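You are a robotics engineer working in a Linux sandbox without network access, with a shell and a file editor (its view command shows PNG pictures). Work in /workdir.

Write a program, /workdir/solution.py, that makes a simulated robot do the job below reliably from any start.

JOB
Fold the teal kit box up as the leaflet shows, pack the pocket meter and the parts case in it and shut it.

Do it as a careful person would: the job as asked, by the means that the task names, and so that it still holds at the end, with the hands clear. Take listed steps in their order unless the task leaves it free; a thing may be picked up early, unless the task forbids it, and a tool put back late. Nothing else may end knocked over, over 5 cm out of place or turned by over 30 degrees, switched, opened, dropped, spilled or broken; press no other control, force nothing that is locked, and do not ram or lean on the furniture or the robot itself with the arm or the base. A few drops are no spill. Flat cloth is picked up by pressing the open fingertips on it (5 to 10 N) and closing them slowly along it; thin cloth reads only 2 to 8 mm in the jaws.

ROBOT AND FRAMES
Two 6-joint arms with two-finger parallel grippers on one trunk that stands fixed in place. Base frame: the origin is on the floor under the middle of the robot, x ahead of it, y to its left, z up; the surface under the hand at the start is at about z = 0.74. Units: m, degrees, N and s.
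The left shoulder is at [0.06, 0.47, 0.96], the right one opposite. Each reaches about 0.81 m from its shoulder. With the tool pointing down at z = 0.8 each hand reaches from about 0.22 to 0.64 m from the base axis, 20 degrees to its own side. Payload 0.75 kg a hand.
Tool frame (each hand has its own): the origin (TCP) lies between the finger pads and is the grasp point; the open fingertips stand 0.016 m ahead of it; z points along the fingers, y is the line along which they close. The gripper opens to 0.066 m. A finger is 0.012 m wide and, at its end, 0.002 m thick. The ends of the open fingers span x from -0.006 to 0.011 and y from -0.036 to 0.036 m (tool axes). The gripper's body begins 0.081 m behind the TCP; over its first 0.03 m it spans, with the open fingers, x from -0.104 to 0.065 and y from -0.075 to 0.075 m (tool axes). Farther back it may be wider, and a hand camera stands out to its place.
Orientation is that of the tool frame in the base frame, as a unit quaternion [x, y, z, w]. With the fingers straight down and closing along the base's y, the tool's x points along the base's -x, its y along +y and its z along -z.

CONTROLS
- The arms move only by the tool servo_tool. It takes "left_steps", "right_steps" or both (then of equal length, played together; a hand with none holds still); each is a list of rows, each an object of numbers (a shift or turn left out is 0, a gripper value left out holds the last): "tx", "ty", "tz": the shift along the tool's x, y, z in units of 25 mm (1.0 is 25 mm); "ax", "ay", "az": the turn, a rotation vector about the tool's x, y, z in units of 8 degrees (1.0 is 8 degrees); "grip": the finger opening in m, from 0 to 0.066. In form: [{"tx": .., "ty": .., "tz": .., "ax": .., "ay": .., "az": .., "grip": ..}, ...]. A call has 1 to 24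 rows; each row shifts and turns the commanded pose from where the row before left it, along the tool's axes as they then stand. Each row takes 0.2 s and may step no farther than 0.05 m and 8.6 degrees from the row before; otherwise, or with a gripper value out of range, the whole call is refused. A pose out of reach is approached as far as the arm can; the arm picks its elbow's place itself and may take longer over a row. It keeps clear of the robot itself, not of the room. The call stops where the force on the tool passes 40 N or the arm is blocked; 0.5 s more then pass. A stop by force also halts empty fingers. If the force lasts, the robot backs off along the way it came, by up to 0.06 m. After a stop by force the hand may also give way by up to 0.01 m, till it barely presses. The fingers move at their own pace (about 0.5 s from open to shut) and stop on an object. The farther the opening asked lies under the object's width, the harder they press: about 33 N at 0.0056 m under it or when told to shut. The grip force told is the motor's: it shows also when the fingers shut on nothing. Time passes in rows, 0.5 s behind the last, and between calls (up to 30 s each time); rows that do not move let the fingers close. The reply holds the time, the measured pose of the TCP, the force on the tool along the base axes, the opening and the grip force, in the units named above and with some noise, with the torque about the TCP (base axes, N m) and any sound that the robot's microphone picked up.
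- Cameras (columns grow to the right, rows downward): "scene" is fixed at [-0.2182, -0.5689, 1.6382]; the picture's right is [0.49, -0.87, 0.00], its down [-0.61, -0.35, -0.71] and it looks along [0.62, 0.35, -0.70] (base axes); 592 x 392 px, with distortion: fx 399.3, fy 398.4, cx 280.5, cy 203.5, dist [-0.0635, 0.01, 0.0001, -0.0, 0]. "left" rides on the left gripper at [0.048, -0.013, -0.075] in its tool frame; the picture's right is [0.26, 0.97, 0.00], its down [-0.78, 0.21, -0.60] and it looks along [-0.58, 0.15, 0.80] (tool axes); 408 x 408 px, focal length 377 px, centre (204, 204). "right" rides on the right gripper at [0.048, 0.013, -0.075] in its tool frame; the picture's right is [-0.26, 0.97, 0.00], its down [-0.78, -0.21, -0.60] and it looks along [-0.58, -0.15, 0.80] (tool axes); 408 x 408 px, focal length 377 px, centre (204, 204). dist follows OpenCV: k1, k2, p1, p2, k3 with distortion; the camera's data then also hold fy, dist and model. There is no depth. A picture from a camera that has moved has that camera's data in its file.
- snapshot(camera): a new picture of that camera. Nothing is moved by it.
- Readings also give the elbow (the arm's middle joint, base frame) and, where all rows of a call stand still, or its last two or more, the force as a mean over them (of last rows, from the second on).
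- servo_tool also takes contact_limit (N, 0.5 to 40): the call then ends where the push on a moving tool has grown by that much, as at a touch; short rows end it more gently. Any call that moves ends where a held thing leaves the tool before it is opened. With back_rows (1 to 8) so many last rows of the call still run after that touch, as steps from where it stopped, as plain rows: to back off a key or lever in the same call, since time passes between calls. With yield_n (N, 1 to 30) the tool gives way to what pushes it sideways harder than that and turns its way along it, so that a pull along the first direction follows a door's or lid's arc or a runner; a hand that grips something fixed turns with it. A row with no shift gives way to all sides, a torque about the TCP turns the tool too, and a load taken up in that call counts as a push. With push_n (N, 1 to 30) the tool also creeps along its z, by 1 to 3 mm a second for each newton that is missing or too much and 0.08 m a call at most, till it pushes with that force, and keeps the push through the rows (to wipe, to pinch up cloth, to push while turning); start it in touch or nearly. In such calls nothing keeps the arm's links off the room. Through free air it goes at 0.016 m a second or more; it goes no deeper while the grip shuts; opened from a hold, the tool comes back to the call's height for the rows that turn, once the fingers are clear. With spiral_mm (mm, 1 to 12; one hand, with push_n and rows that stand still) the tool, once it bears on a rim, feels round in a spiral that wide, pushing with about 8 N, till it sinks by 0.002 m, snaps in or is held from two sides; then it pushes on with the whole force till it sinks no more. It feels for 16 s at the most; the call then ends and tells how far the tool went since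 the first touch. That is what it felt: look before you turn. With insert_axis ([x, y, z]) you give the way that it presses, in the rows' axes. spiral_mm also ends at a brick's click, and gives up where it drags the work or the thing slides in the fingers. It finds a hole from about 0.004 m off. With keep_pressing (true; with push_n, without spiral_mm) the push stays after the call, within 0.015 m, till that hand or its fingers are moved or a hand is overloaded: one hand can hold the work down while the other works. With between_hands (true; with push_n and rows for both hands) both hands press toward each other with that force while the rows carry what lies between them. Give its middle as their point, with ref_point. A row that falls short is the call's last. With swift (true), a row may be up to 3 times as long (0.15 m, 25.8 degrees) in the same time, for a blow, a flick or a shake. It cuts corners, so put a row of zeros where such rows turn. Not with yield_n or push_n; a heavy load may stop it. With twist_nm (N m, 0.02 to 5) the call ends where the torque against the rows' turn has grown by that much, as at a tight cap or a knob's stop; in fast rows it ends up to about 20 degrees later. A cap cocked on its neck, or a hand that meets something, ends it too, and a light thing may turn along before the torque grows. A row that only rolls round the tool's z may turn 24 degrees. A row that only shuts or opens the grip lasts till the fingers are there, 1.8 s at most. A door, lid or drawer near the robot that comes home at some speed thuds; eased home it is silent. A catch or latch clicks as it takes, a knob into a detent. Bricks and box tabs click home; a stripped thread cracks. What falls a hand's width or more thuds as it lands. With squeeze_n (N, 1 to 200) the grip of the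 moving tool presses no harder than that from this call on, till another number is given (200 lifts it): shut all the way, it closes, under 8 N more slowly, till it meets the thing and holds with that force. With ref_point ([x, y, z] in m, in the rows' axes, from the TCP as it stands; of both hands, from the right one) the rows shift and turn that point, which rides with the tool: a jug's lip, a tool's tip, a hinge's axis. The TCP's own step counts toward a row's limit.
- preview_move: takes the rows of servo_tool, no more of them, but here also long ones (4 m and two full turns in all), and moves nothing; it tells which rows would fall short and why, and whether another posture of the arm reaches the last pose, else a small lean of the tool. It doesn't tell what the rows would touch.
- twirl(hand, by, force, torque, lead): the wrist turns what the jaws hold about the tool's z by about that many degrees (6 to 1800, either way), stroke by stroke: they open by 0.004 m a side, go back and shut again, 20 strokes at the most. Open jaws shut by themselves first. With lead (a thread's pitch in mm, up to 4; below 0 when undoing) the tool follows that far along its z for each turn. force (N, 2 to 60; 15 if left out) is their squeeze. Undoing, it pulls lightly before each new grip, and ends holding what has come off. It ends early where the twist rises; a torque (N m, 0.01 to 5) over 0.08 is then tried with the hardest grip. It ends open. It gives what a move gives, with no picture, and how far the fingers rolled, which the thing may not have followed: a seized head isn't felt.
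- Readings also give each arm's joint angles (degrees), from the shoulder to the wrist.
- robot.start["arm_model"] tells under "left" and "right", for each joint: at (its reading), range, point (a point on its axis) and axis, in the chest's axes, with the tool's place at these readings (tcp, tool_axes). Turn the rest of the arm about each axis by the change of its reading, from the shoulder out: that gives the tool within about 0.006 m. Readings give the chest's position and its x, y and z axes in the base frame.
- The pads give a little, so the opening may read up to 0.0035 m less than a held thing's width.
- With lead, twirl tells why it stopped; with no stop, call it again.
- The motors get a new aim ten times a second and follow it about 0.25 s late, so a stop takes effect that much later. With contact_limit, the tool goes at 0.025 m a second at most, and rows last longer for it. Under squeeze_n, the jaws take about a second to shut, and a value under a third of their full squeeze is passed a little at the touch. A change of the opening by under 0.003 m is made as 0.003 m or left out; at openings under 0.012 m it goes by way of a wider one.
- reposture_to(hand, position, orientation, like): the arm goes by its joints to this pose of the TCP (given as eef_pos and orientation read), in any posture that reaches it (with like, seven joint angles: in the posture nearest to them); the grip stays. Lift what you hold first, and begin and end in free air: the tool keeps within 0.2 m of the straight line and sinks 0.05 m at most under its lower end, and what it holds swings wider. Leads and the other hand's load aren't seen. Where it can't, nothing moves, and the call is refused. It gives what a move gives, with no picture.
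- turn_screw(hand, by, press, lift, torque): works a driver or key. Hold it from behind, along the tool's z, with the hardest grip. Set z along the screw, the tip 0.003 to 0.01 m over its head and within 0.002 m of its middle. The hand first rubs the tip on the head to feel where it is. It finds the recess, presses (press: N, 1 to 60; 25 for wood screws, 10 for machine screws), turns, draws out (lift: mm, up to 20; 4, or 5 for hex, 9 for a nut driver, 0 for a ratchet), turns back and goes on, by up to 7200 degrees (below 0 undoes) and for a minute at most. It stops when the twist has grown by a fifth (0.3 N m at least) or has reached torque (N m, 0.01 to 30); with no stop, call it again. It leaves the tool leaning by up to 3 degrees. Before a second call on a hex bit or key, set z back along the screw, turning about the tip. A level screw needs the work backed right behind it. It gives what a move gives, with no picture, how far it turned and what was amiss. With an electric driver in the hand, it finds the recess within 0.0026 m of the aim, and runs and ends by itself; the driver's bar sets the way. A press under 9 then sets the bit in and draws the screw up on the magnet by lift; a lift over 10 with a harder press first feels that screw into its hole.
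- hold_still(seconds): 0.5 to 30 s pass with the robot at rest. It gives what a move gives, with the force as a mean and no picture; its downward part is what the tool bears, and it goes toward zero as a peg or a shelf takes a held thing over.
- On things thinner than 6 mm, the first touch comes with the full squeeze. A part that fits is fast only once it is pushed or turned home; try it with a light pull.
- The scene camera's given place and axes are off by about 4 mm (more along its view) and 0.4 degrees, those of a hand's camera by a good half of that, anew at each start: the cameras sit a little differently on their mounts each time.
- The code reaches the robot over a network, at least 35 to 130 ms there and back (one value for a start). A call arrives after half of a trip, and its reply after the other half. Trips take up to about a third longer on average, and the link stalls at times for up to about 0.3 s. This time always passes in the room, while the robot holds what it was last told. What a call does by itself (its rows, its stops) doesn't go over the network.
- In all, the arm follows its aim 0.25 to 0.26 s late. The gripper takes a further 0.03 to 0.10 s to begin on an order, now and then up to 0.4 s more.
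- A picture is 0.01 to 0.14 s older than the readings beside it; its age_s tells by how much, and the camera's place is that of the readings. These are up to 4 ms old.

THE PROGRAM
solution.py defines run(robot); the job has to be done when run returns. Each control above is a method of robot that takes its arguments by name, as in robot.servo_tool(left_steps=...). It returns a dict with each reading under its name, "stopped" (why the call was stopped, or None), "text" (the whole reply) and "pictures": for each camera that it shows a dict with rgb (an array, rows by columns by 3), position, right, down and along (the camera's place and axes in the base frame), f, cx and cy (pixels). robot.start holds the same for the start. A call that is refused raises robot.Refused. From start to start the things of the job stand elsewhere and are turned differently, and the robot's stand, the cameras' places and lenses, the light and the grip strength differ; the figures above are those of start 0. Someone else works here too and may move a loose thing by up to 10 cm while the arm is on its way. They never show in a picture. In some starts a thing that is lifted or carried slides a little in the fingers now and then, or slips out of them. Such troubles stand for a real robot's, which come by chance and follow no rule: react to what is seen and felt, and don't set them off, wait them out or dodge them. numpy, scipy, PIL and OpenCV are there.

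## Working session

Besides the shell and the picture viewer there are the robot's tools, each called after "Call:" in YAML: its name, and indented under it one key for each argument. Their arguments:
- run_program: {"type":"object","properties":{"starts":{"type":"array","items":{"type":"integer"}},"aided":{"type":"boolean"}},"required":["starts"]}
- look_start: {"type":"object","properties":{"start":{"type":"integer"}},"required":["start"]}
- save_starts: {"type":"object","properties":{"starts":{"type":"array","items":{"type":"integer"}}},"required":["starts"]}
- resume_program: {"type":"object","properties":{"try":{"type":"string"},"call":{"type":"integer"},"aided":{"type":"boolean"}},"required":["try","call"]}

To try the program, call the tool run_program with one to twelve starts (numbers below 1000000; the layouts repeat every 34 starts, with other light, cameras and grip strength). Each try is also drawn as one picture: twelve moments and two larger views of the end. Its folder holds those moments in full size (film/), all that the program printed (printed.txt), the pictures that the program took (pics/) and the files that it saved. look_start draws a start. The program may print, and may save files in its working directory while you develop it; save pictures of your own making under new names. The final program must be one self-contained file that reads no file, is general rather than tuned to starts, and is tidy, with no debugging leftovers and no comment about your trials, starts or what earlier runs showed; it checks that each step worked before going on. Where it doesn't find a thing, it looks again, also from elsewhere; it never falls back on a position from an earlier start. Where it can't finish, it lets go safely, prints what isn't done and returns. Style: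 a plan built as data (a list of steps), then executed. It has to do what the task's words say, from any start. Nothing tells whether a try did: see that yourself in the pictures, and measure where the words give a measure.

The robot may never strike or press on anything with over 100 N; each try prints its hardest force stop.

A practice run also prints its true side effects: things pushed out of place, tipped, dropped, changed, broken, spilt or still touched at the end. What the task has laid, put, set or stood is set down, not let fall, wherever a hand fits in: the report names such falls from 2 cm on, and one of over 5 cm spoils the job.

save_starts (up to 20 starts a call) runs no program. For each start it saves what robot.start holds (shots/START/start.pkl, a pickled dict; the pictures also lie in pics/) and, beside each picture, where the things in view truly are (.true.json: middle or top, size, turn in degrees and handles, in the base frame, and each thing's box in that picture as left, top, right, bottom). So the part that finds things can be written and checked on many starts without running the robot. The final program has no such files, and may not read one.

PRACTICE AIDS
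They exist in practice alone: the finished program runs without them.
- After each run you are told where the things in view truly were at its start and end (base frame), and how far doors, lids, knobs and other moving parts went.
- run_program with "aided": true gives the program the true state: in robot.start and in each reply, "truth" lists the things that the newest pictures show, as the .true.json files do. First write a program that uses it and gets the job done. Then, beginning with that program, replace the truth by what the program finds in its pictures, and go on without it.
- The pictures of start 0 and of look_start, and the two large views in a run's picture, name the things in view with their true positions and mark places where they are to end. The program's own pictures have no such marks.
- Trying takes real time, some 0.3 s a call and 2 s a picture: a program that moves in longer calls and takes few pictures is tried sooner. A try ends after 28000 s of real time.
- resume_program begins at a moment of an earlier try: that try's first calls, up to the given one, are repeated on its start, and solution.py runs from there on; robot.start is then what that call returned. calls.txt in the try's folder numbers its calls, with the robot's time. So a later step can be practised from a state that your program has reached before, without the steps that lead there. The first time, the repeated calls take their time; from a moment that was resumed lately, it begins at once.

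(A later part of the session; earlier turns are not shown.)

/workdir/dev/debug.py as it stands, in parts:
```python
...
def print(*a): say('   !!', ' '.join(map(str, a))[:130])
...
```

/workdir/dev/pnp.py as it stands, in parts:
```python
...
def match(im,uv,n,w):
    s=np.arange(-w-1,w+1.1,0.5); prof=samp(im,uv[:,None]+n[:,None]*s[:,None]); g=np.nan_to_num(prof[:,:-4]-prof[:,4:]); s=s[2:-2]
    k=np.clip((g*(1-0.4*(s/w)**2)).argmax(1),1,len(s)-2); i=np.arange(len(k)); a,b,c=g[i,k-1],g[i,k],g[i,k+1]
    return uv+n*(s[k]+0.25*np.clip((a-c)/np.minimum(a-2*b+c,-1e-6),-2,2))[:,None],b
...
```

```bash
cd /workdir; grep -n -E '^#(209|21[0-9]|22[0-6]) ' runs/057_start5/verb.txt | cut -c1-220; echo; grep -E '^#(31[1-9]|32[0-9]|33[0-9]) ' runs/057_start5/verb.txt | cut -c1-230; ls runs/057_start5 runs/057_start5/film
```

```text
223:#210 580s release/rise r tip [-15.2 -9.1 87.6] err [2.3 0.4 3.0] F [-2 -1 -8] w0.0 q [55 42 81 55 31 -80] | [0.356 0.1   0.   ] fs=88 ffe=-13 fbe=-13 ns=91 nfe=-29 nbe=-29
225:#211 585s home/fly r tip [-25.3 -433.9 181.0] err [1.2 -1.2 1.0] F [13 6 -2] w65.9 q [24 -11 127 3 55 -18] | [0.356 0.1   0.   ] fs=88 ffe=-13 ns=91 nfe=-29 nbe=-29
226:#213 592s press_on/fly l tip [44.5 103.6 74.7] err [2.5 -1.6 0.4] F [-10 8 2] w65.9 q [-32 21 109 -21 41 66] | [0.356 0.1   0.   ] fs=88 ffe=-13 fbe=-13 ns=91 nfe=-29 nbe=-29
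227:#214 592s sink/move l tip [42.0 104.5 65.0] err [-0.0 -0.7 -1.3] F [2 -1 7] w65.9 q [-32 22 110 -21 39 67] | [0.356 0.1   0.   ] fs=88 ffe=-13 fbe=-13 ns=91 nfe=-29 nbe=-29
228:#215 595s sink/move l tip [41.8 104.9 10.9] err [-0.2 -0.3 -1.4] F [-4 3 5] w65.9 q [-32 29 111 -25 32 72] | [0.356 0.1   0.   ] fs=86 ffe=-13 fbe=-13 ns=91 nfe=-29 nbe=-29
229:#216 597s drag/press_on l tip [43.0 103.5 4.3] err [1.0 -1.7 2.1] F [-3 2 15] w65.9 q [-32 30 111 -26 30 74] | [0.357 0.099 0.   ] fs=84 ffe=-13 fbe=-13 ns=91 nfe=-29 nbe=-29
230:#217 600s press_on/fly r tip [42.6 -195.5 74.0] err [0.6 -0.4 -0.3] F [-11 -11 4] w65.9 q [43 33 89 14 50 -57] | [0.357 0.099 0.   ] fs=84 ffe=-13 fbe=-13 ns=91 nfe=-29
231:#218 601s sink/move r tip [41.1 -196.0 64.2] err [-0.9 -0.8 -2.1] F [3 2 6] w65.9 q [43 34 89 15 49 -58] | [0.357 0.099 0.   ] fs=84 ffe=-13 fbe=-13 nfe=-29
232:#219 604s sink/move r tip [40.7 -196.0 10.4] err [-1.3 -0.9 -1.9] F [-4 -2 5] w65.9 q [43 40 90 16 42 -60] | [0.357 0.099 0.   ] fs=84 ffe=-13 fbe=-13 nfe=-29
233:#220 606s drag/press_on r tip [42.8 -195.2 5.0] err [0.8 -0.0 2.7] F [-6 -6 17] w65.3 q [43 41 90 16 41 -60] | [0.358 0.099 0.   ] fs=84 ffe=-13 fbe=-13 nfe=-29
234:#221 609s act/drag l tip [63.0 16.0 4.3] err [1.1 -1.0 1.0] F [-12 14 11] w65.9 q [-40 39 93 -20 37 59] | [ 0.377  0.016 -1.   ] fs=83 ffe=-13 fbe=-13 nfe=-29
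235:#221 609s act/drag r tip [61.1 -287.4 5.0] err [1.5 -3.9 1.7] F [12 9 -1] w65.9 q [33 35 102 20 38 -74] | [ 0.377  0.016 -1.   ] fs=83 ffe=-13 fbe=-13 nfe=-29
236:#222 611s drag/rise l tip [44.1 98.8 84.5] err [1.0 -1.5 1.2] F [-1 2 -8] w65.9 q [-40 30 91 -17 47 54] | [ 0.377  0.016 -1.   ] fs=83 ffe=-13 fbe=-13 nfe=-29
237:#223 613s drag/rise r tip [44.4 -198.9 85.3] err [1.4 1.2 2.0] F [-1 -1 -9] w65.9 q [33 25 100 17 49 -69] | [ 0.377  0.016 -1.   ] fs=83 ffe=-13 fbe=-13 nfe=-29
238:#224 616s home/fly r tip [-40.1 -350.8 179.0] err [1.9 -0.8 -1.0] F [11 7 -2] w65.9 q [25 -11 127 3 55 -18] | [ 0.377  0.016 -1.   ] fs=83 ffe=-13 fbe=-13 ns=91 nfe=-29
239:#225 618s view/fly l tip [4.9 127.5 239.9] err [-1.4 -1.0 0.9] F [1 0 -7] w65.9 q [-54 17 82 16 79 69] | [ 0.377  0.016 -1.   ] fs=83 ffe=-13 ns=91 nfe=-29 nbe=-29

#312 862s approach/fly l tip [2.8 213.4 41.0] err [2.8 -1.6 -2.0] F [3 -2 5] w0.0 q [-16 27 124 -73 42 39] | [0.376 0.013 0.   ] fw=12 fs=82 ffe=90 fbe=89 ns=92 nfe=91 nbe=90
#313 863s approach/move l tip [-5.7 198.9 4.2] err [-5.7 -6.1 1.2] F [-9 5 7] w0.0 q [-18 33 124 -81 40 48] | [0.376 0.013 0.   ] fw=12 fs=82 ffe=90 fbe=89 ns=92 nfe=91 nbe=90
#317 877s act/roll_front l tip [2.6 68.5 11.3] err [2.6 -2.5 6.8] F [12 -13 -4] w34.3 q [-51 42 84 -1 50 -58] | [0.379 0.011 0.   ] fw=90 wt=98 iw=50 fs=91 ffe=92 fbe=89 ns=91 nfe=92 nbe=90
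#317 877s act/roll_front r tip [3.4 -26.6 6.8] err [3.1 -4.9 2.5] F [3 1 17] w0.0 q [46 43 95 68 27 -104] | [0.379 0.011 0.   ] fw=90 wt=98 iw=50 fs=91 ffe=92 fbe=89 ns=91 nfe=92 nbe=90
#318 880s act/roll_front l tip [0.1 78.9 12.4] err [0.1 -4.1 7.9] F [13 -10 0] w13.8 q [-50 40 87 -1 49 -58] | [0.377 0.011 0.   ] fw=89 wt=72 iw=100 fs=89 ffe=90 fbe=89 ns=91 nfe=90 nbe=90
#318 880s act/roll_front r tip [2.2 -25.9 6.7] err [1.9 -4.2 2.4] F [2 0 16] w0.0 q [46 43 95 68 27 -104] | [0.377 0.011 0.   ] fw=89 wt=72 iw=100 fs=89 ffe=90 fbe=89 ns=91 nfe=90 nbe=90
#319 884s perform/withdraw l tip [-15.0 84.1 106.8] err [-14.0 4.9 -3.2] F [-0 1 -8] w28.4 q [-51 30 85 -0 62 -61] | [0.377 0.011 0.   ] fw=89 wt=71 iw=103 fs=89 ffe=90 fbe=89 ns=91 nfe=90 nbe=90
#320 887s perform/withdraw r tip [1.1 -46.1 108.2] err [0.1 -1.3 -1.8] F [-1 -1 -9] w15.1 q [44 28 99 51 34 -85] | [0.374 0.01  1.   ] fw=52 wt=56 iw=57 fs=88 ffe=89 fbe=87 ns=91 nfe=90 nbe=89
#322 891s home/fly r tip [-50.2 -345.1 179.7] err [-0.9 0.1 -0.3] F [12 6 -2] w65.9 q [25 -11 127 3 55 -17] | [0.374 0.01  1.   ] fw=52 wt=56 iw=57 fs=88 ffe=89 fbe=87 ns=91 nfe=90 nbe=89
#324 896s view/fly l tip [-99.1 184.7 158.1] err [-6.1 3.8 3.3] F [7 -13 -1] w65.9 q [-62 6 113 16 64 -9] | [0.374 0.01  1.   ] fw=52 wt=56 iw=57 fs=88 ffe=89 ns=91 nfe=90 nbe=89
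#326 901s home/fly l tip [-34.0 314.8 180.3] err [2.4 -4.4 0.3] F [11 -7 0] w65.9 q [-26 -12 129 -4 49 9] | [0.374 0.01  1.   ] fw=52 wt=56 iw=57 ffe=89 fbe=87 nfe=90 nbe=89
#327 905s press_on/fly r tip [-2.4 -25.7 76.8] err [-2.5 0.5 0.6] F [-9 -9 4] w0.0 q [45 33 97 57 33 -91] | [0.374 0.01  1.   ] fw=52 wt=56 iw=57 fs=88 ffe=89 fbe=87 ns=91 nfe=90 nbe=89
#328 906s sink/move r tip [2.0 -26.7 68.1] err [1.8 -0.5 -0.2] F [-1 -2 5] w0.0 q [45 35 97 59 32 -92] | [0.374 0.01  1.   ] fw=52 wt=56 iw=57 fs=88 ffe=89 fbe=87 ns=91 nfe=90 nbe=89
#329 908s sink/move r tip [0.3 -26.5 12.9] err [0.2 -0.3 -1.3] F [-9 -9 7] w0.0 q [45 42 97 69 29 -105] | [0.374 0.01  1.   ] fw=52 wt=56 iw=57 fs=88 ffe=89 fbe=87 ns=91 nfe=90 nbe=89
#330 910s pin/press_on r tip [0.7 -25.5 6.5] err [0.6 0.7 2.3] F [7 4 21] w0.0 q [45 43 96 72 28 -108] | [0.375 0.011 1.   ] fw=52 wt=56 iw=57 fs=88 ffe=89 fbe=87 ns=91 nfe=90 nbe=89
#331 912s view/fly l tip [-104.8 166.5 162.1] err [-5.9 0.4 5.7] F [-2 5 4] w65.9 q [-41 -5 131 -38 38 -23] | [0.375 0.01  1.   ] fw=51 wt=56 iw=57 fs=88 ffe=89 fbe=87 ns=91 nfe=90 nbe=89
#333 917s approach/fly l tip [-8.6 140.2 93.3] err [-8.6 5.4 1.8] F [-9 6 4] w42.1 q [-29 19 123 -77 36 25] | [0.374 0.01  1.   ] fw=51 wt=56 iw=57 fs=88 ffe=89 fbe=87 ns=91 nfe=90 nbe=89
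#334 918s approach/move l tip [-8.3 126.9 53.0] err [-8.3 2.1 1.5] F [-9 7 6] w42.1 q [-30 27 121 -85 35 34] | [0.374 0.009 1.   ] fw=51 wt=56 iw=57 fs=88 ffe=89 fbe=87 ns=91 nfe=90 nbe=89
#337 927s act/roll_front l tip [-1.1 71.1 4.8] err [-1.1 0.1 0.3] F [4 -10 -7] w34.3 q [-51 44 82 -2 52 -57] | [0.375 0.008 1.   ] fw=86 wt=60 iw=84 fs=89 ffe=89 fbe=87 ns=91 nfe=90 nbe=89
#337 927s act/roll_front r tip [-1.2 -27.9 6.8] err [1.0 -2.2 2.5] F [2 3 15] w0.0 q [45 42 97 70 28 -107] | [0.375 0.008 1.   ] fw=86 wt=60 iw=84 fs=89 ffe=89 fbe=87 ns=91 nfe=90 nbe=89
#338 929s act/roll_front l tip [-5.5 75.8 2.9] err [-5.5 -7.2 -1.6] F [6 -18 -1] w27.5 q [-51 43 84 -2 50 -57] | [0.372 0.01  2.   ] fw=88 wt=39 iw=112 fs=89 ffe=89 fbe=87 ns=91 nfe=90 nbe=89
#338 929s act/roll_front r tip [-4.2 -25.9 6.8] err [-2.0 -0.2 2.5] F [-0 6 14] w0.0 q [46 42 97 70 28 -107] | [0.372 0.01  2.   ] fw=88 wt=39 iw=112 fs=89 ffe=89 fbe=87 ns=91 nfe=90 nbe=89
#339 933s perform/withdraw l tip [-12.9 86.5 66.7] err [-7.2 10.4 -43.3] F [-1 1 -0] w46.2 q [-51 36 82 -2 63 -59] | [0.369 0.015 4.   ] fw=58 wt=31 iw=89 bw=11 fs=89 ffe=87 fbe=87 ns=91 nfe=89 nbe=89
runs/057_start5:
calls.txt
film
film.png
looks.pkl
out.txt
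pics
printed.txt
solution.py
states.pkl
verb.txt

runs/057_start5/film:
00_0s.png
01_38s.png
02_70s.png
03_107s.png
04_160s.png
05_225s.png
06_289s.png
07_450s.png
08_632s.png
09_824s.png
10_917s.png
11_1036s.png
```

```bash
cd /workdir; for k in 4 7; do ./o 057 $k | grep -A7 '^13 ' | cut -c1-170; n=$(./o 057 $k | grep '^13 ' | awk '{print $2}' | tr -d '#'); python3 - $k $n <<'P'
import sys,re
k,n=sys.argv[1],int(sys.argv[2])
for l in open(f'/workdir/runs/057_start{k}/verb.txt'):
    m=re.match(r'#(\d+) ',l)
    if m and n<int(m.group(1))<n+22: print(l.rstrip()[:200])
P
done
```

```text
13 #219 618s slide the blank within reach
   look #221 0.95 pose [350 100] 1.2 err [-2.6 -4.7] -0.8 fs=88 ffe=-11 fbe=1/-11 ns=87 nfe=-15? nbe=4/-13
   act #222
   look #238 0.91 pose [374 21] 0.1 err [-2.2 -3.7] -0.9 fs=81 ffe=-12 ns=87 nfe=-14 nbe=4/-13
14 #238 664s fold in the far front ear
   look #240 0.93 pose [374 22] 0.2 err [-2.3 -2.8] -0.8 fs=80 ffe=-11 ns=87 nfe=-12 nbe=4/-13
   look #247 0.97 pose [373 21] 0.3 err [-4.0 -5.0] -0.7 fs=80 ffe=-11? fbe=1/-11 ns=88 nfe=-13 nbe=4/-13
   act #247
#220 623s view/fly l tip [-8.1 108.8 244.5] err [-1.8 0.6 -1.2] F [13 -5 -2] w65.9 q [-16 5 112 -54 77 -39] | [0.353 0.105 2.   ] fs=87 ffe=-11 fbe=-11 ns=87 nfe=-13 nbe=-13
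#222 625s release/rise r tip [-15.4 -7.8 85.6] err [-0.2 0.3 1.0] F [2 4 -8] w0.0 q [57 42 81 53 27 -77] | [0.353 0.105 2.   ] fs=87 ffe=-11 fbe=-11 ns=87 nbe=-13
#223 629s home/fly r tip [-27.2 -430.2 179.8] err [2.1 -0.4 -0.2] F [10 5 -1] w65.9 q [27 -11 127 0 52 -15] | [0.353 0.105 2.   ] fs=87 ffe=-11 fbe=-11 ns=87 nbe=-13
#225 636s press_on/fly l tip [45.1 100.4 76.2] err [3.1 -4.7 1.9] F [-8 7 4] w65.9 q [-32 22 108 -18 44 69] | [0.353 0.105 2.   ] fs=87 ffe=-11 fbe=-11 ns=87 nbe=-13
#226 637s sink/move l tip [42.8 103.4 66.8] err [0.8 -1.8 0.5] F [2 -2 6] w65.9 q [-32 22 109 -19 43 71] | [0.353 0.105 2.   ] fs=87 ffe=-11 fbe=-11 ns=87 nbe=-13
#227 639s sink/move l tip [41.1 103.5 10.8] err [-0.9 -1.7 -1.5] F [-9 6 6] w65.9 q [-32 30 110 -23 35 75] | [0.353 0.105 2.   ] fs=86 ffe=-11 fbe=-11 ns=87 nbe=-13
#228 641s drag/press_on l tip [44.8 102.5 4.5] err [2.8 -2.7 2.2] F [2 -1 12] w65.9 q [-32 31 110 -24 34 77] | [0.354 0.105 2.   ] fs=81 ffe=-11 fbe=-11 ns=87 nbe=-13
#229 645s press_on/fly r tip [41.6 -195.6 74.7] err [-0.4 -0.4 0.5] F [-10 -10 3] w65.9 q [45 32 89 12 46 -55] | [0.354 0.105 2.   ] fs=81 ffe=-11 fbe=-11 ns=87
#230 646s sink/move r tip [40.0 -195.0 63.6] err [-2.0 0.2 -2.7] F [3 2 4] w65.9 q [45 34 90 12 45 -55] | [0.354 0.105 2.   ] fs=81 ffe=-11 fbe=-11 ns=87
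#231 649s sink/move r tip [40.6 -196.5 9.9] err [-1.4 -1.3 -2.4] F [3 2 5] w65.9 q [45 40 91 14 39 -57] | [0.354 0.105 2.   ] fs=81 ffe=-11 fbe=-11 nbe=-13
#232 651s drag/press_on r tip [42.3 -194.4 5.5] err [0.3 0.8 3.2] F [-3 -3 16] w65.9 q [45 40 91 14 37 -58] | [0.354 0.105 2.   ] fs=81 ffe=-11 fbe=-11 nbe=-13
#233 654s act/drag l tip [65.8 14.6 5.0] err [0.4 -4.2 1.7] F [-11 13 10] w65.9 q [-40 40 91 -18 42 64] | [0.376 0.025 1.   ] fs=80 ffe=-12 fbe=-11 ns=86
#233 654s act/drag r tip [58.5 -283.9 5.8] err [-0.3 -2.3 2.5] F [9 8 -2] w65.9 q [35 35 102 18 34 -71] | [0.376 0.025 1.   ] fs=80 ffe=-12 fbe=-11 ns=86
#234 656s drag/rise l tip [42.9 98.9 81.6] err [-0.5 -1.5 -1.7] F [-2 1 -7] w65.9 q [-39 31 89 -15 52 60] | [0.376 0.025 1.   ] fs=80 ffe=-12 fbe=-11 nbe=-13
#235 658s drag/rise r tip [45.2 -197.8 85.6] err [2.2 2.3 2.3] F [-1 -2 -8] w65.9 q [35 25 99 14 45 -65] | [0.376 0.025 1.   ] fs=80 ffe=-12 fbe=-11 ns=86
#236 661s home/fly r tip [-42.1 -349.5 179.0] err [-0.1 0.5 -1.0] F [10 7 -1] w65.9 q [28 -11 127 -0 51 -14] | [0.376 0.025 1.   ] fs=80 ffe=-12 fbe=-11 ns=86 nbe=-13
#237 664s view/fly l tip [-12.1 120.0 242.5] err [0.2 1.8 0.5] F [-2 -1 -7] w65.9 q [-32 30 67 -34 103 -14] | [0.376 0.025 1.   ] fs=80 ffe=-12 ns=86 nbe=-13
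#239 666s view/fly l tip [-11.5 183.4 197.4] err [0.8 -0.3 -1.7] F [17 -7 -0] w65.9 q [-23 26 85 -34 96 2] | [0.376 0.025 1.   ] fs=80 ffe=-12 ns=86 nfe=-13 nbe=-13
13 #224 632s slide the blank within reach
   look #226 0.91 pose [352 100] 2.0 err [-2.5 1.2] -0.0 fs=86 ffe=-7 fbe=4/-7 ns=87/85 nfe=-11/-8 nbe=-4/-8
   act #227
   look #243 0.88 pose [374 21] 0.0 err [-1.8 2.1] 0.0 fs=81 ffe=-8 fbe=4? ns=86 nfe=-9 nbe=-4/-8
14 #243 680s fold in the far front ear
   look #245 0.94 pose [374 21] 0.0 err [-2.2 1.9] 0.0 fs=81 ffe=-8 fbe=4? ns=86 nfe=-8 nbe=-4/-8
   look #252 0.90 pose [374 21] -0.0 err [-1.8 0.8] -0.0 fs=80 ffe=-8? fbe=4/-7 ns=86 nfe=-8 nbe=-5/-8
   act #252
#225 638s view/fly l tip [-5.2 108.7 246.7] err [1.0 0.4 0.4] F [12 -4 -2] w65.9 q [-15 5 112 -57 75 -38] | [0.355 0.099 2.   ] fs=85 ffe=-7 fbe=-7 ns=85 nfe=-8
#227 640s release/rise r tip [-13.8 -10.2 85.0] err [2.0 -0.6 0.5] F [-1 -1 -7] w0.0 q [54 42 81 59 32 -81] | [0.355 0.099 2.   ] fs=85 ffe=-7 fbe=-7 ns=85 nfe=-8 nbe=-8
#228 644s home/fly r tip [-35.9 -428.4 180.2] err [1.3 0.8 0.2] F [12 6 -2] w65.4 q [24 -11 127 6 55 -17] | [0.355 0.099 2.   ] fs=85 ffe=-7 ns=85 nfe=-8 nbe=-8
#230 651s press_on/fly l tip [45.9 103.4 76.0] err [3.9 -1.7 1.7] F [-7 6 3] w65.9 q [-32 21 109 -21 41 70] | [0.355 0.099 2.   ] fs=85 ffe=-7 fbe=-7 ns=85 nfe=-8 nbe=-8
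#231 652s sink/move l tip [41.9 104.7 65.4] err [-0.1 -0.5 -0.9] F [2 -2 5] w65.9 q [-32 22 110 -22 40 72] | [0.355 0.099 2.   ] fs=85 ffe=-7 fbe=-7 ns=85 nfe=-8 nbe=-8
#232 655s sink/move l tip [40.3 105.0 10.5] err [-1.7 -0.2 -1.8] F [-7 5 5] w65.9 q [-32 29 111 -26 32 77] | [0.355 0.099 2.   ] fs=85 ffe=-7 fbe=-7 ns=85 nfe=-8 nbe=-8
#233 657s drag/press_on l tip [43.7 104.9 4.2] err [1.7 -0.3 1.9] F [-3 3 17] w65.9 q [-32 30 111 -26 31 78] | [0.355 0.099 2.   ] fs=81 ffe=-8 fbe=-7 ns=85 nfe=-8 nbe=-8
#234 660s press_on/fly r tip [41.8 -196.3 75.0] err [-0.2 -1.1 0.8] F [-11 -9 4] w65.4 q [42 33 88 18 51 -59] | [0.355 0.099 2.   ] fs=81 ffe=-8 fbe=-7 nfe=-8
#235 661s sink/move r tip [40.0 -197.3 63.6] err [-2.0 -2.1 -2.7] F [4 1 5] w65.4 q [42 34 89 17 50 -58] | [0.355 0.099 2.   ] fs=81 ffe=-8 fbe=-7 nfe=-8
#236 664s sink/move r tip [41.1 -195.6 11.3] err [-0.9 -0.4 -1.0] F [0 -1 5] w65.4 q [42 40 90 19 42 -61] | [0.355 0.099 2.   ] fs=81 ffe=-8 fbe=-7 nfe=-8
#237 666s drag/press_on r tip [41.5 -195.1 5.2] err [-0.5 0.1 2.9] F [-4 -4 15] w65.8 q [42 41 89 20 42 -62] | [0.355 0.099 2.   ] fs=81 ffe=-8 fbe=-7 nfe=-8
#238 670s act/drag l tip [65.1 18.2 4.5] err [1.5 0.2 1.2] F [-9 12 12] w65.9 q [-39 39 92 -20 38 65] | [0.375 0.02  0.   ] fs=80 ffe=-8 fbe=-7 nfe=-8
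#238 670s act/drag r tip [52.2 -286.6 4.8] err [-0.5 -4.3 1.5] F [12 9 -2] w65.4 q [32 35 102 23 38 -73] | [0.375 0.02  0.   ] fs=80 ffe=-8 fbe=-7 nfe=-8
#239 672s drag/rise l tip [42.8 100.9 83.2] err [-0.5 0.6 -0.1] F [1 0 -8] w65.9 q [-39 30 91 -17 49 61] | [0.376 0.019 0.   ] fs=80 ffe=-8 fbe=-7 nfe=-8
#240 674s drag/rise r tip [45.2 -199.0 86.4] err [2.4 1.1 3.1] F [-1 -1 -8] w65.4 q [33 25 100 19 48 -68] | [0.376 0.019 0.   ] fs=80 ffe=-8 fbe=-7 nfe=-8
#241 677s home/fly r tip [-42.0 -349.8 179.1] err [-0.0 0.2 -0.9] F [11 6 -2] w65.4 q [25 -11 127 5 55 -17] | [0.376 0.019 0.   ] fs=80 ffe=-8 fbe=-7 ns=85 nfe=-8
#242 680s view/fly l tip [-14.7 120.7 241.6] err [-2.3 2.3 -1.0] F [0 -1 -6] w65.9 q [-32 29 69 -36 100 -12] | [0.376 0.019 0.   ] fs=80 ffe=-8 ns=85 nfe=-8 nbe=-8
#244 682s view/fly l tip [-12.8 185.9 197.3] err [-0.5 2.0 -2.4] F [15 -7 -1] w65.9 q [-23 25 86 -36 93 4] | [0.376 0.019 0.   ] fs=80 ffe=-8 ns=85 nfe=-8 nbe=-8
```

```bash
cd /workdir; for d in runs/05[4-7]_start*; do echo "$d"; grep -E 'roll_front l|held thing' $d/verb.txt | head -4 | cut -c1-200; done
```

```text
runs/054_start0
runs/054_start1
runs/054_start9
runs/055_start0
runs/055_start1
runs/055_start9
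runs/056_start0
#248 690s act/roll_front l tip [-3.2 70.7 5.4] err [-3.2 -0.3 0.9] F [9 -13 -5] w32.8 q [-52 44 82 2 54 -54] | [ 0.373  0.016 -1.   ] fw=89 wt=97 iw=53 fs=90 ffe=90 fbe=89 ns=90 nfe=90 nbe=88
runs/056_start2
#271 744s act/roll_front l tip [-2.8 71.7 3.9] err [-2.8 0.7 -0.6] F [8 -11 -7] w32.4 q [-49 43 83 -6 55 -51] | [0.368 0.014 1.   ] fw=90 wt=98 iw=53 fs=90 ffe=91 fbe=89 ns=90 nfe=92 nbe=86
#282 771s act/roll_front l tip [-3.2 72.9 3.4] err [-3.2 1.9 -1.1] F [11 -13 -6] w33.2 q [-49 43 83 -6 55 -50] | [0.368 0.014 0.   ] fw=90 wt=80 iw=99 fs=89 ffe=90 fbe=89 ns=90 nfe=90 nbe=86
runs/056_start3
   >> #261 stopped in row 3 (left hand): the held thing left the tool; the commanded pose is now the measured one
#262 714s act/roll_front l tip [-0.0 71.7 6.9] err [-0.0 0.7 2.4] F [9 -11 1] w34.4 q [-48 44 81 -1 56 -48] | [ 0.382  0.025 -1.   ] fw=88 wt=96 iw=52 fs=90 ffe=90 fbe=88 ns=90 nfe=90 nbe=90
runs/056_start4
   >> #54 stopped in row 3 (left hand): the held thing left the tool; the commanded pose is now the measured one
   >> #55 stopped in row 1 (left hand): the held thing left the tool; the commanded pose is now the measured one
   >> #242 stopped in row 3 (left hand): the held thing left the tool; the commanded pose is now the measured one
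#243 680s act/roll_front l tip [1.5 71.4 8.3] err [1.5 0.4 3.8] F [10 -13 -3] w33.5 q [-50 44 80 1 56 -49] | [0.379 0.02  0.   ] fw=88 wt=96 iw=52 fs=90 ffe=90 fbe=88 ns=90 nfe=90 nbe=90
runs/057_start3
   >> #340 stopped in row 15 (left hand): the held thing left the tool; the commanded pose is now the measured one
#341 964s act/roll_front l tip [2.5 68.9 14.2] err [2.5 -2.1 9.7] F [10 -16 -6] w34.4 q [-49 43 82 -1 57 -50] | [ 0.372  0.018 -1.   ] fw=90 wt=98 iw=47 fs=90 ffe=92 fbe=89 ns=90 nfe=91 nbe=90
#342 966s act/roll_front l tip [3.2 80.6 15.8] err [3.2 -2.4 11.3] F [-5 2 2] w8.4 q [-48 41 84 -1 56 -49] | [ 0.372  0.018 -1.   ] fw=90 wt=72 iw=108 fs=88 ffe=90 fbe=89 ns=88 nfe=90 nbe=90
runs/057_start4
runs/057_start5
   >> #316 stopped in row 3 (left hand): the held thing left the tool; the commanded pose is now the measured one
#317 877s act/roll_front l tip [2.6 68.5 11.3] err [2.6 -2.5 6.8] F [12 -13 -4] w34.3 q [-51 42 84 -1 50 -58] | [0.379 0.011 0.   ] fw=90 wt=98 iw=50 fs=91 ffe=92 fbe=89 ns=91 nfe=92 nbe=90
#318 880s act/roll_front l tip [0.1 78.9 12.4] err [0.1 -4.1 7.9] F [13 -10 0] w13.8 q [-50 40 87 -1 49 -58] | [0.377 0.011 0.   ] fw=89 wt=72 iw=100 fs=89 ffe=90 fbe=89 ns=91 nfe=90 nbe=90
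   >> #336 stopped in row 3 (left hand): the held thing left the tool; the commanded pose is now the measured one
runs/057_start6
runs/057_start7
runs/057_start8
#305 826s act/roll_front l tip [-2.2 69.0 7.1] err [-2.2 -2.0 2.6] F [9 -13 -5] w33.5 q [-51 44 81 2 57 -52] | [0.369 0.016 0.   ] fw=90 wt=98 iw=52 fs=90 ffe=92 fbe=90 ns=90 nfe=92 nbe=92
#306 828s act/roll_front l tip [-1.6 81.2 9.0] err [-1.6 -1.8 4.5] F [9 -11 2] w8.3 q [-50 42 84 2 55 -51] | [ 0.369  0.016 -1.   ] fw=90 wt=71 iw=109 fs=90 ffe=90 fbe=90 ns=88 nfe=90 nbe=92
```

```bash
cd /workdir; grep -n -A40 'def shut_lid' runs/056_start0/solution.py | head -60; for d in runs/056_start*; do echo $d; grep -E 'shut_lid|pin/press_on l' $d/verb.txt | tail -12 | cut -c1-210; done
```

```text
1397:def shut_lid(bot):
1398-    """Lift the lid from behind and press it home, while the left fingers guide the flap in behind the front."""
1399-    card, section = bot.card, Section(bot.card, (0, -86.5), (0, -1))
1400-
1401-    def way(wall, lid, reach, force, off=2):
1402-        slope = wall + lid
1403-        point = chain((WALL, wall), (reach, slope), (off + 5 * abs(polar(slope - 45)[0]), slope - 90))
1404-        return Way(section.at(point), tool(card.yaw + 85, 45), 0.0, section.vector(polar(slope + 90)) * force)
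1405-
1406-    # back wall, lid, where the fingers are on the lid, their force
1407-    keys = np.array([(36, 22, 152, 1), (58, 33, 150, 1), (75, 30, 100, 1.5), (90, 25, 50, 3), (90, 45, 55, 4),
1408-                     (90, 60, 70, 3), (90, 72, 90, 3), (90, 82, 100, 4)])
1409-    slope = card['back wall'] + card['lid']
1410-    first = (card['back wall'], card['lid'], np.interp(slope, keys[:, :2].sum(1), keys[:, 2]), 0)
1411-    keys = np.r_[[first], keys[keys[:, :2].sum(1) > min(slope + 8, 160)]]
1412-    ways = [way(*key) for start, end in zip(keys, keys[1:]) for key in np.linspace(start, end, 7)[1:]]
1413-    under = way(*first, 35)
1414-    outside = shifted(under, section.outward * 0.04)
1415-    bot.approach('right', [outside] + ways, section.outward * 0.02 + UP * 0.1)
1416-    bot.run('right', through([outside, under, way(*first, 12)], 0.012) + ways, 0.3)
1417-    holder, bot.arms['left'].hold = bot.arms['left'].way, None
1418-    bot.run('left', through([holder._replace(tip=card.at(0, y, z)) for y, z in ((84, 58), (120, 100))]))
1419-    bot.run('right', [way(*key) for key in np.linspace(keys[-1], (90, 90, 120, 6), 6)[1:]])
1420-    bot.wait(10)
1421-    bot.card = card.bent({'back wall': 90, 'lid': 90, 'flap': 90, wing_name(FAR): 90, wing_name(NEAR): 90})
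1422-    bot.rise('right', 0.1)
1423-
1424-
1425-# ---------------------------------------------------------------- handling the items
1426-
1427-GRIP_HEIGHT = 0.0055
1428-LANE = np.mgrid[0.27:0.441:0.017, -0.53:0.421:0.019].reshape(2, -1).T       # where the hands work low down
1429-
1430-
1431-def carry(bot, name, pose, floor, height):
1432-    """Take an item by its long sides, bring it to an x, y and yaw at some height and set it down on a floor."""
1433-    start = bot.items[name]
1434-    hand = 'left' if start[1] > 0 else 'right'
1435-    if pose[1] * SIDE[hand] < -0.15:
1436-        hand = OTHER[hand]
1437-    arm, options = bot.arms[hand], []
runs/056_start0
#365 999s act/shut_lid r tip [1.0 9.6 63.1] err [1.0 -2.2 -6.5] F [-8 -13 6] w0.0 q [49 39 92 67 27 84] | [0.377 0.018 0.   ] fw=90 wt=89 iw=90 bw=90 lid=84 fl=95 fs=90 fwg=88 ffe=90 ns=89 nwg=88 nfe=90
#365 999s act/shut_lid l tip [2.7 81.8 53.2] err [-1.6 6.9 -2.3] F [2 2 13] w0.0 q [-41 30 104 -38 34 78] | [0.377 0.018 0.   ] fw=90 wt=89 iw=90 bw=90 lid=84 fl=95 fs=90 fwg=88 ffe=90 ns=89 nwg=88 nfe=90
#366 1001s act/shut_lid l tip [0.7 120.4 101.7] err [0.7 0.4 1.7] F [10 -9 -6] w0.0 q [-36 20 110 -38 39 79] | [0.377 0.018 0.   ] fw=89 wt=89 iw=90 bw=90 lid=85 fl=94 fs=90 fwg=88 fbe=90 ns=89 nwg=88 nbe=91
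#367 1002s act/shut_lid r tip [1.4 31.1 49.6] err [1.4 -2.4 -6.7] F [-9 -12 9] w0.0 q [50 44 87 64 27 88] | [0.377 0.019 0.   ] fw=89 wt=89 iw=90 bw=90 lid=92 fl=88 fs=90 fwg=88 ffe=90 ns=90 nwg=88 nfe=90
#369 1015s shut_lid/rise r tip [1.8 36.0 159.2] err [1.8 2.5 3.0] F [-2 -1 -8] w0.0 q [50 33 84 46 34 111] | [0.377 0.019 0.   ] fw=89 wt=89 iw=90 bw=90 lid=92 fl=88 fs=90 fwg=88 ffe=90 ns=90 nwg=88 nfe=90
runs/056_start2
#386 1052s act/shut_lid r tip [5.7 8.1 78.0] err [5.7 -3.8 8.4] F [-11 -23 18] w0.0 q [48 37 93 67 29 87] | [0.375 0.016 2.   ] fw=90 wt=82 iw=98 bw=91 lid=74 fl=96 fs=89 fwg=87 fbe=100 ns=89 nwg=88 nbe=100
#386 1052s act/shut_lid l tip [-0.6 82.3 52.4] err [-1.7 7.0 -3.1] F [-0 4 12] w0.0 q [-39 28 106 -48 33 83] | [0.375 0.016 2.   ] fw=90 wt=82 iw=98 bw=91 lid=74 fl=96 fs=89 fwg=87 fbe=100 ns=89 nwg=88 nbe=100
#387 1053s act/shut_lid l tip [-1.0 119.6 100.7] err [-1.0 -0.4 0.7] F [10 -9 -6] w0.0 q [-34 19 112 -46 39 83] | [0.375 0.018 2.   ] fw=90 wt=82 iw=97 bw=91 lid=75 fl=95 fs=89 fwg=87 fbe=101 ns=89 nwg=88 nbe=1
#388 1055s act/shut_lid r tip [8.7 35.8 78.2] err [8.7 2.3 21.9] F [-11 -17 22] w0.0 q [51 41 87 64 27 91] | [0.378 0.044 2.   ] fw=89 wt=82 iw=97 bw=91 lid=75 fl=94 fs=89 fwg=87 fbe=98 ns=89 nwg=88 nbe=98
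#390 1067s shut_lid/rise r tip [-0.9 32.9 153.9] err [-0.9 -0.6 -2.3] F [-0 -2 -7] w0.0 q [51 32 85 46 34 113] | [0.377 0.047 2.   ] fw=90 wt=82 iw=97 bw=76 lid=58 fl=81 fs=89 fwg=87 fbe=89 ns=89 nwg=88 nbe=90
#410 1112s act/shut_lid r tip [-1.7 11.7 64.7] err [-1.7 -0.2 -4.9] F [-8 -14 6] w0.0 q [51 43 84 57 28 -81] | [0.387 0.052 5.   ] fw=91 wt=82 iw=97 bw=91 lid=83 fl=96 fs=89 fwg=88 fbe=93 ns=89 nwg=88 nfe=91 nb
#410 1112s act/shut_lid l tip [1.2 88.0 53.1] err [1.2 9.3 -2.4] F [-5 8 13] w0.0 q [-33 26 111 -50 34 -89] | [0.387 0.052 5.   ] fw=91 wt=82 iw=97 bw=91 lid=83 fl=96 fs=89 fwg=88 fbe=93 ns=89 nwg=88 nfe=91 nbe
#411 1113s act/shut_lid l tip [-1.3 122.0 99.8] err [-1.3 2.0 -0.2] F [10 -7 -7] w0.0 q [-29 17 115 -48 41 -90] | [0.387 0.051 5.   ] fw=90 wt=82 iw=97 bw=90 lid=84 fl=94 fs=89 fwg=88 fbe=90 ns=89 nwg=88 nfe=90
#412 1115s act/shut_lid r tip [-1.7 33.0 51.4] err [-1.7 -0.5 -4.9] F [-9 -11 9] w0.0 q [53 47 78 55 28 -78] | [0.387 0.053 5.   ] fw=90 wt=82 iw=97 bw=90 lid=92 fl=88 fs=89 fwg=88 fbe=90 ns=90 nwg=88 nfe=90 nb
#414 1127s shut_lid/rise r tip [-1.8 34.5 159.2] err [-1.8 1.0 3.0] F [-1 -1 -8] w0.0 q [53 37 75 40 36 -59] | [0.387 0.053 5.   ] fw=90 wt=82 iw=97 bw=90 lid=92 fl=88 fs=90 fwg=88 fbe=90 ns=90 nwg=88 nfe=90 nb
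runs/056_start3
#367 1002s act/shut_lid r tip [7.0 8.4 78.8] err [7.0 -3.4 9.2] F [-12 -26 21] w0.0 q [48 38 91 70 26 90] | [0.388 0.028 0.   ] fw=91 wt=81 iw=98 bw=91 lid=74 fl=95 fs=89 fwg=87 fbe=105 ns=89 nwg=88 nbe=105
#367 1002s act/shut_lid l tip [0.7 89.1 51.2] err [0.4 10.3 -4.3] F [-1 5 12] w0.0 q [-37 30 103 -41 38 86] | [0.388 0.028 0.   ] fw=91 wt=81 iw=98 bw=91 lid=74 fl=95 fs=89 fwg=87 fbe=105 ns=89 nwg=88 nbe=105
#368 1004s act/shut_lid l tip [2.9 120.9 101.1] err [2.9 0.9 1.1] F [13 -8 -7] w0.0 q [-33 22 107 -41 43 86] | [0.388 0.029 0.   ] fw=90 wt=81 iw=98 bw=91 lid=74 fl=94 fs=89 fwg=87 fbe=105 ns=89 nwg=88 nbe=105
#369 1005s act/shut_lid r tip [8.0 37.4 79.0] err [8.0 3.9 22.7] F [-10 -19 23] w0.0 q [50 42 85 67 25 94] | [0.39  0.058 0.   ] fw=89 wt=82 iw=98 bw=91 lid=74 fl=91 fs=89 fwg=87 fbe=100 ns=89 nwg=88 nbe=100
#371 1018s shut_lid/rise r tip [0.5 33.7 158.1] err [0.5 0.2 1.8] F [1 1 -7] w0.0 q [50 33 83 47 32 117] | [0.389 0.06  0.   ] fw=90 wt=82 iw=98 bw=75 lid=57 fl=81 fs=89 fwg=85 fbe=88 ns=89 nwg=88 nbe=90
#387 1058s act/shut_lid r tip [-0.0 10.8 66.5] err [-0.0 -1.0 -3.0] F [-11 -14 9] w0.0 q [50 44 82 60 29 -80] | [0.394 0.155 0.   ] fw=89 wt=84 iw=95 bw=65 lid=59 fl=81 fs=89 fwg=85 fbe=89 ns=89 nwg=88 nbe=90
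#387 1058s act/shut_lid l tip [-4.6 87.4 45.4] err [-4.6 8.7 -10.1] F [0 2 5] w0.0 q [-34 29 107 -43 37 -90] | [0.394 0.155 0.   ] fw=89 wt=84 iw=95 bw=65 lid=59 fl=81 fs=89 fwg=85 fbe=89 ns=89 nwg=88 nbe=90
#388 1060s act/shut_lid l tip [-0.5 118.1 97.6] err [-0.5 -1.9 -2.4] F [13 -9 -8] w0.0 q [-30 20 110 -42 43 -91] | [0.395 0.25  0.   ] fw=89 wt=84 iw=95 bw=57 lid=37 fl=70 fs=89 fwg=85 fbe=88 ns=89 nwg=88 nbe=9
#389 1062s act/shut_lid r tip [-2.8 27.6 41.8] err [-2.8 -5.9 -14.4] F [-10 -14 6] w0.0 q [51 49 77 57 29 -77] | [0.395 0.25  0.   ] fw=89 wt=84 iw=95 bw=57 lid=37 fl=70 fs=89 fwg=85 fbe=88 ns=89 nwg=88 nbe=90
#391 1074s shut_lid/rise r tip [4.2 32.2 159.0] err [4.2 -1.3 2.7] F [-2 -1 -8] w0.0 q [51 38 73 43 37 -58] | [0.395 0.25  0.   ] fw=89 wt=84 iw=95 bw=57 lid=37 fl=70 fs=89 fwg=85 fbe=88 ns=89 nwg=88 nbe=90
runs/056_start4
```

```bash
cd /workdir; sed -n '314,318p' runs/057_start5/calls.txt | cut -c1-400; grep -l 'left the tool' runs/*/verb.txt runs/*/printed.txt 2>/dev/null | tr '\n' ' '; echo; grep -h -o 'stopped in row [0-9]* ([a-z]* hand): .*' runs/*/printed.txt runs/*/verb.txt 2>/dev/null | sed 's/row [0-9]*/row N/' | cut -c1-330 | sort | uniq -c | sort -rn | head; cat res; cat dev/fake.py | head -60
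```

```text
314 868.5 s servo_tool
315 874.4 s servo_tool
316 876.7 s servo_tool
317 877.4 s servo_tool
318 880.2 s servo_tool
runs/056_start3/verb.txt runs/056_start4/verb.txt runs/057_start3/verb.txt runs/057_start5/verb.txt 
     36 stopped in row N (right hand): the force on the tool changed by as much as was asked; the commanded pose now lies on the row's line, as far along as t
     27 stopped in row N (right hand): the force on the tool changed by as much as was asked
      8 stopped in row N (right hand): the force on the tool changed by as much as was asked;
      7 stopped in row N (right hand): the force on the tool passed its limit at 40 N (the readings are from after the stop); the commanded pose is now the me
      7 stopped in row N (left hand): the held thing left the tool; the commanded pose is now the measured one
      5 stopped in row N (right hand): the force on the tool passed its limit at 40 N (the readings are from after the stop); the commanded pose is now the m
      5 stopped in row N (right hand): the force on the tool passed its limit at 40 N (the readings a
      4 stopped in row N (right hand): the force on the tool passed its limit at 40 N (the readings ar
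      3 stopped in row N (right hand): the force on the tool passed its limit at 40 N (the readings are from after the stop) (hand on the other arm); the commanded pose is now the measured one
      3 stopped in row N (left hand): the force on the tool passed its limit at 40 N (the readings are from after the stop); the commanded pose is now the me
#!/usr/bin/env python3
# res RUN_startK CALL : prepare resuming at that call
import sys,pickle
d='/workdir/runs/'+sys.argv[1]
st=[s for s in map(pickle.loads,pickle.load(open(d+'/states.pkl','rb'))) if s['n']==int(sys.argv[2])][-1]
pickle.dump(st,open('/workdir/dev/resume%s.pkl'%d.split('start')[-1],'wb')); print(st['index'],st['what'],st['t'])
# kinematic stand-in: checks the planning on the saved starts
import sys,pickle,json,glob,os,numpy as np
os.chdir('/tmp')
exec(''.join(open(f).read() for f in sorted(glob.glob('/workdir/src/[a-j]_*.py'))))
class Fake:
    class Refused(Exception): pass
    def __init__(s,k):
        s.start=pickle.load(open(f'/workdir/shots/{k}/start.pkl','rb')); s.cmd={h:forward(h,read_joints(s.start,h))[:2] for h in HANDS}; s.g={h:0.066 for h in HANDS}; s.t=0; s.n=0
    def reply(s):
        r=dict(text='',stopped=None,t=s.t); s.n+=1
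        for h in HANDS:
            if inverse(h,*s.cmd[h]) is None: print('      cmd out of reach',h)
            p,R=forward(h,bot.arms[h].goal)[:2]
            r[h+'_eef_pos']=p; r[h+'_orientation']=Rotation.from_matrix(R).as_quat(); r[h+'_gripper_width']=max(s.g[h],0.002) if s.g[h]!=0.046 else 0.05
        return r
    def servo_tool(s,**kw):
        for h in HANDS:
            rows=kw.get(h+'_steps',[]); assert len(rows)<=24
            for r in rows:
                p,R=s.cmd[h]; d=np.array([r['tx'],r['ty'],r['tz']])*0.025; a=np.array([r['ax'],r['ay'],r['az']])*8; assert np.linalg.norm(d)<=0.05 and np.linalg.norm(a)<=8.6
                s.cmd[h]=(p+R@d,R@turn(a)); s.g[h]=r['grip']
        s.t+=0.5+0.2*max(len(kw.get(h+'_steps',[])) for h in HANDS); return s.reply()
    def reposture_to(s,hand,position,orientation): s.cmd[hand]=(np.array(position),Rotation.from_quat(orientation).as_matrix()); bot.arms[hand].goal=bot.arms[hand].q; return s.reply()
    def hold_still(s,seconds): s.t+=seconds; return s.reply()
class Pic:
    green=blue=np.zeros((408,408)); clear=np.ones((408,408)); q=None
    def project(s,p): return np.full((len(p),2),100.)
def snap(self,hand=None): p=Pic(); p.q=hand and self.arms[hand].q; p.hand=hand; return p
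Worker.snapshot=snap
lies_at=lambda *a:True
def look(self,view,scans=()):
    if not self.arms[OTHER[view.hand]].hold: self.home(OTHER[view.hand])
    self.card_view(view)
_look=Worker.look; Worker.look=look; _look_for=Worker.look_for
def why(self,h,qs,w):
    arm,other=self.arms[h],self.arms[OTHER[h]].hull(); best=(9,)
    for q in qs:
        b=arm.hull(q,w); best=min(best,*[(round(v*1000),n,tuple(map(int,q))) for n,v in (('other',gap(b,other)-0.008),('stand',gap_to_stand(b)-0.004),('leaflet',gap_to_leaflet(b)+0.01),('joint',np.minimum(q-JOINT_LOW,JOINT_HIGH-q).min()/1000))])
    return best
_choose=Mover.choose
def choose(self,h,options,*a,**k):
    try: return _choose(self,h,options,*a,**k)
    except Trouble:
        for ways in options[:2]:
            try: qs=np.array([self.arms[h].joints(w) for w in ways]); print('      option',why(self,h,qs,0.03),'jump',abs(np.diff(qs,axis=0)).max() if len(qs)>1 else 0)
            except Trouble as e: print('      option',e)
        raise
Mover.choose=choose
_play=Mover.play
def play(self,paths,joints=None,**kw):
    joints=joints or {h:[self.arms[h].joints(w) for w in ws] for h,ws in paths.items()}
    for h,qs in joints.items():
        if len(paths)==1 or not self.arms[h].hold:
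            r=self.clearance(h,qs[::3]+qs[-1:],self.arms[h].grip if len(paths)>1 else max(w.grip for w in paths[h]))
            if r<-0.002 and self.calibrated: print('      %s tight %s %.0f'%(text,h,r*1000),why(self,h,qs,self.arms[h].grip),[f.name for f in __import__('traceback').extract_stack()][-4:-1],paths[h][-1].tip.round(3))
    _play(self,paths,joints,**kw)
Mover.play=play
_route=Mover.route
def route(self,h,g):
    r=_route(self,h,g)
```

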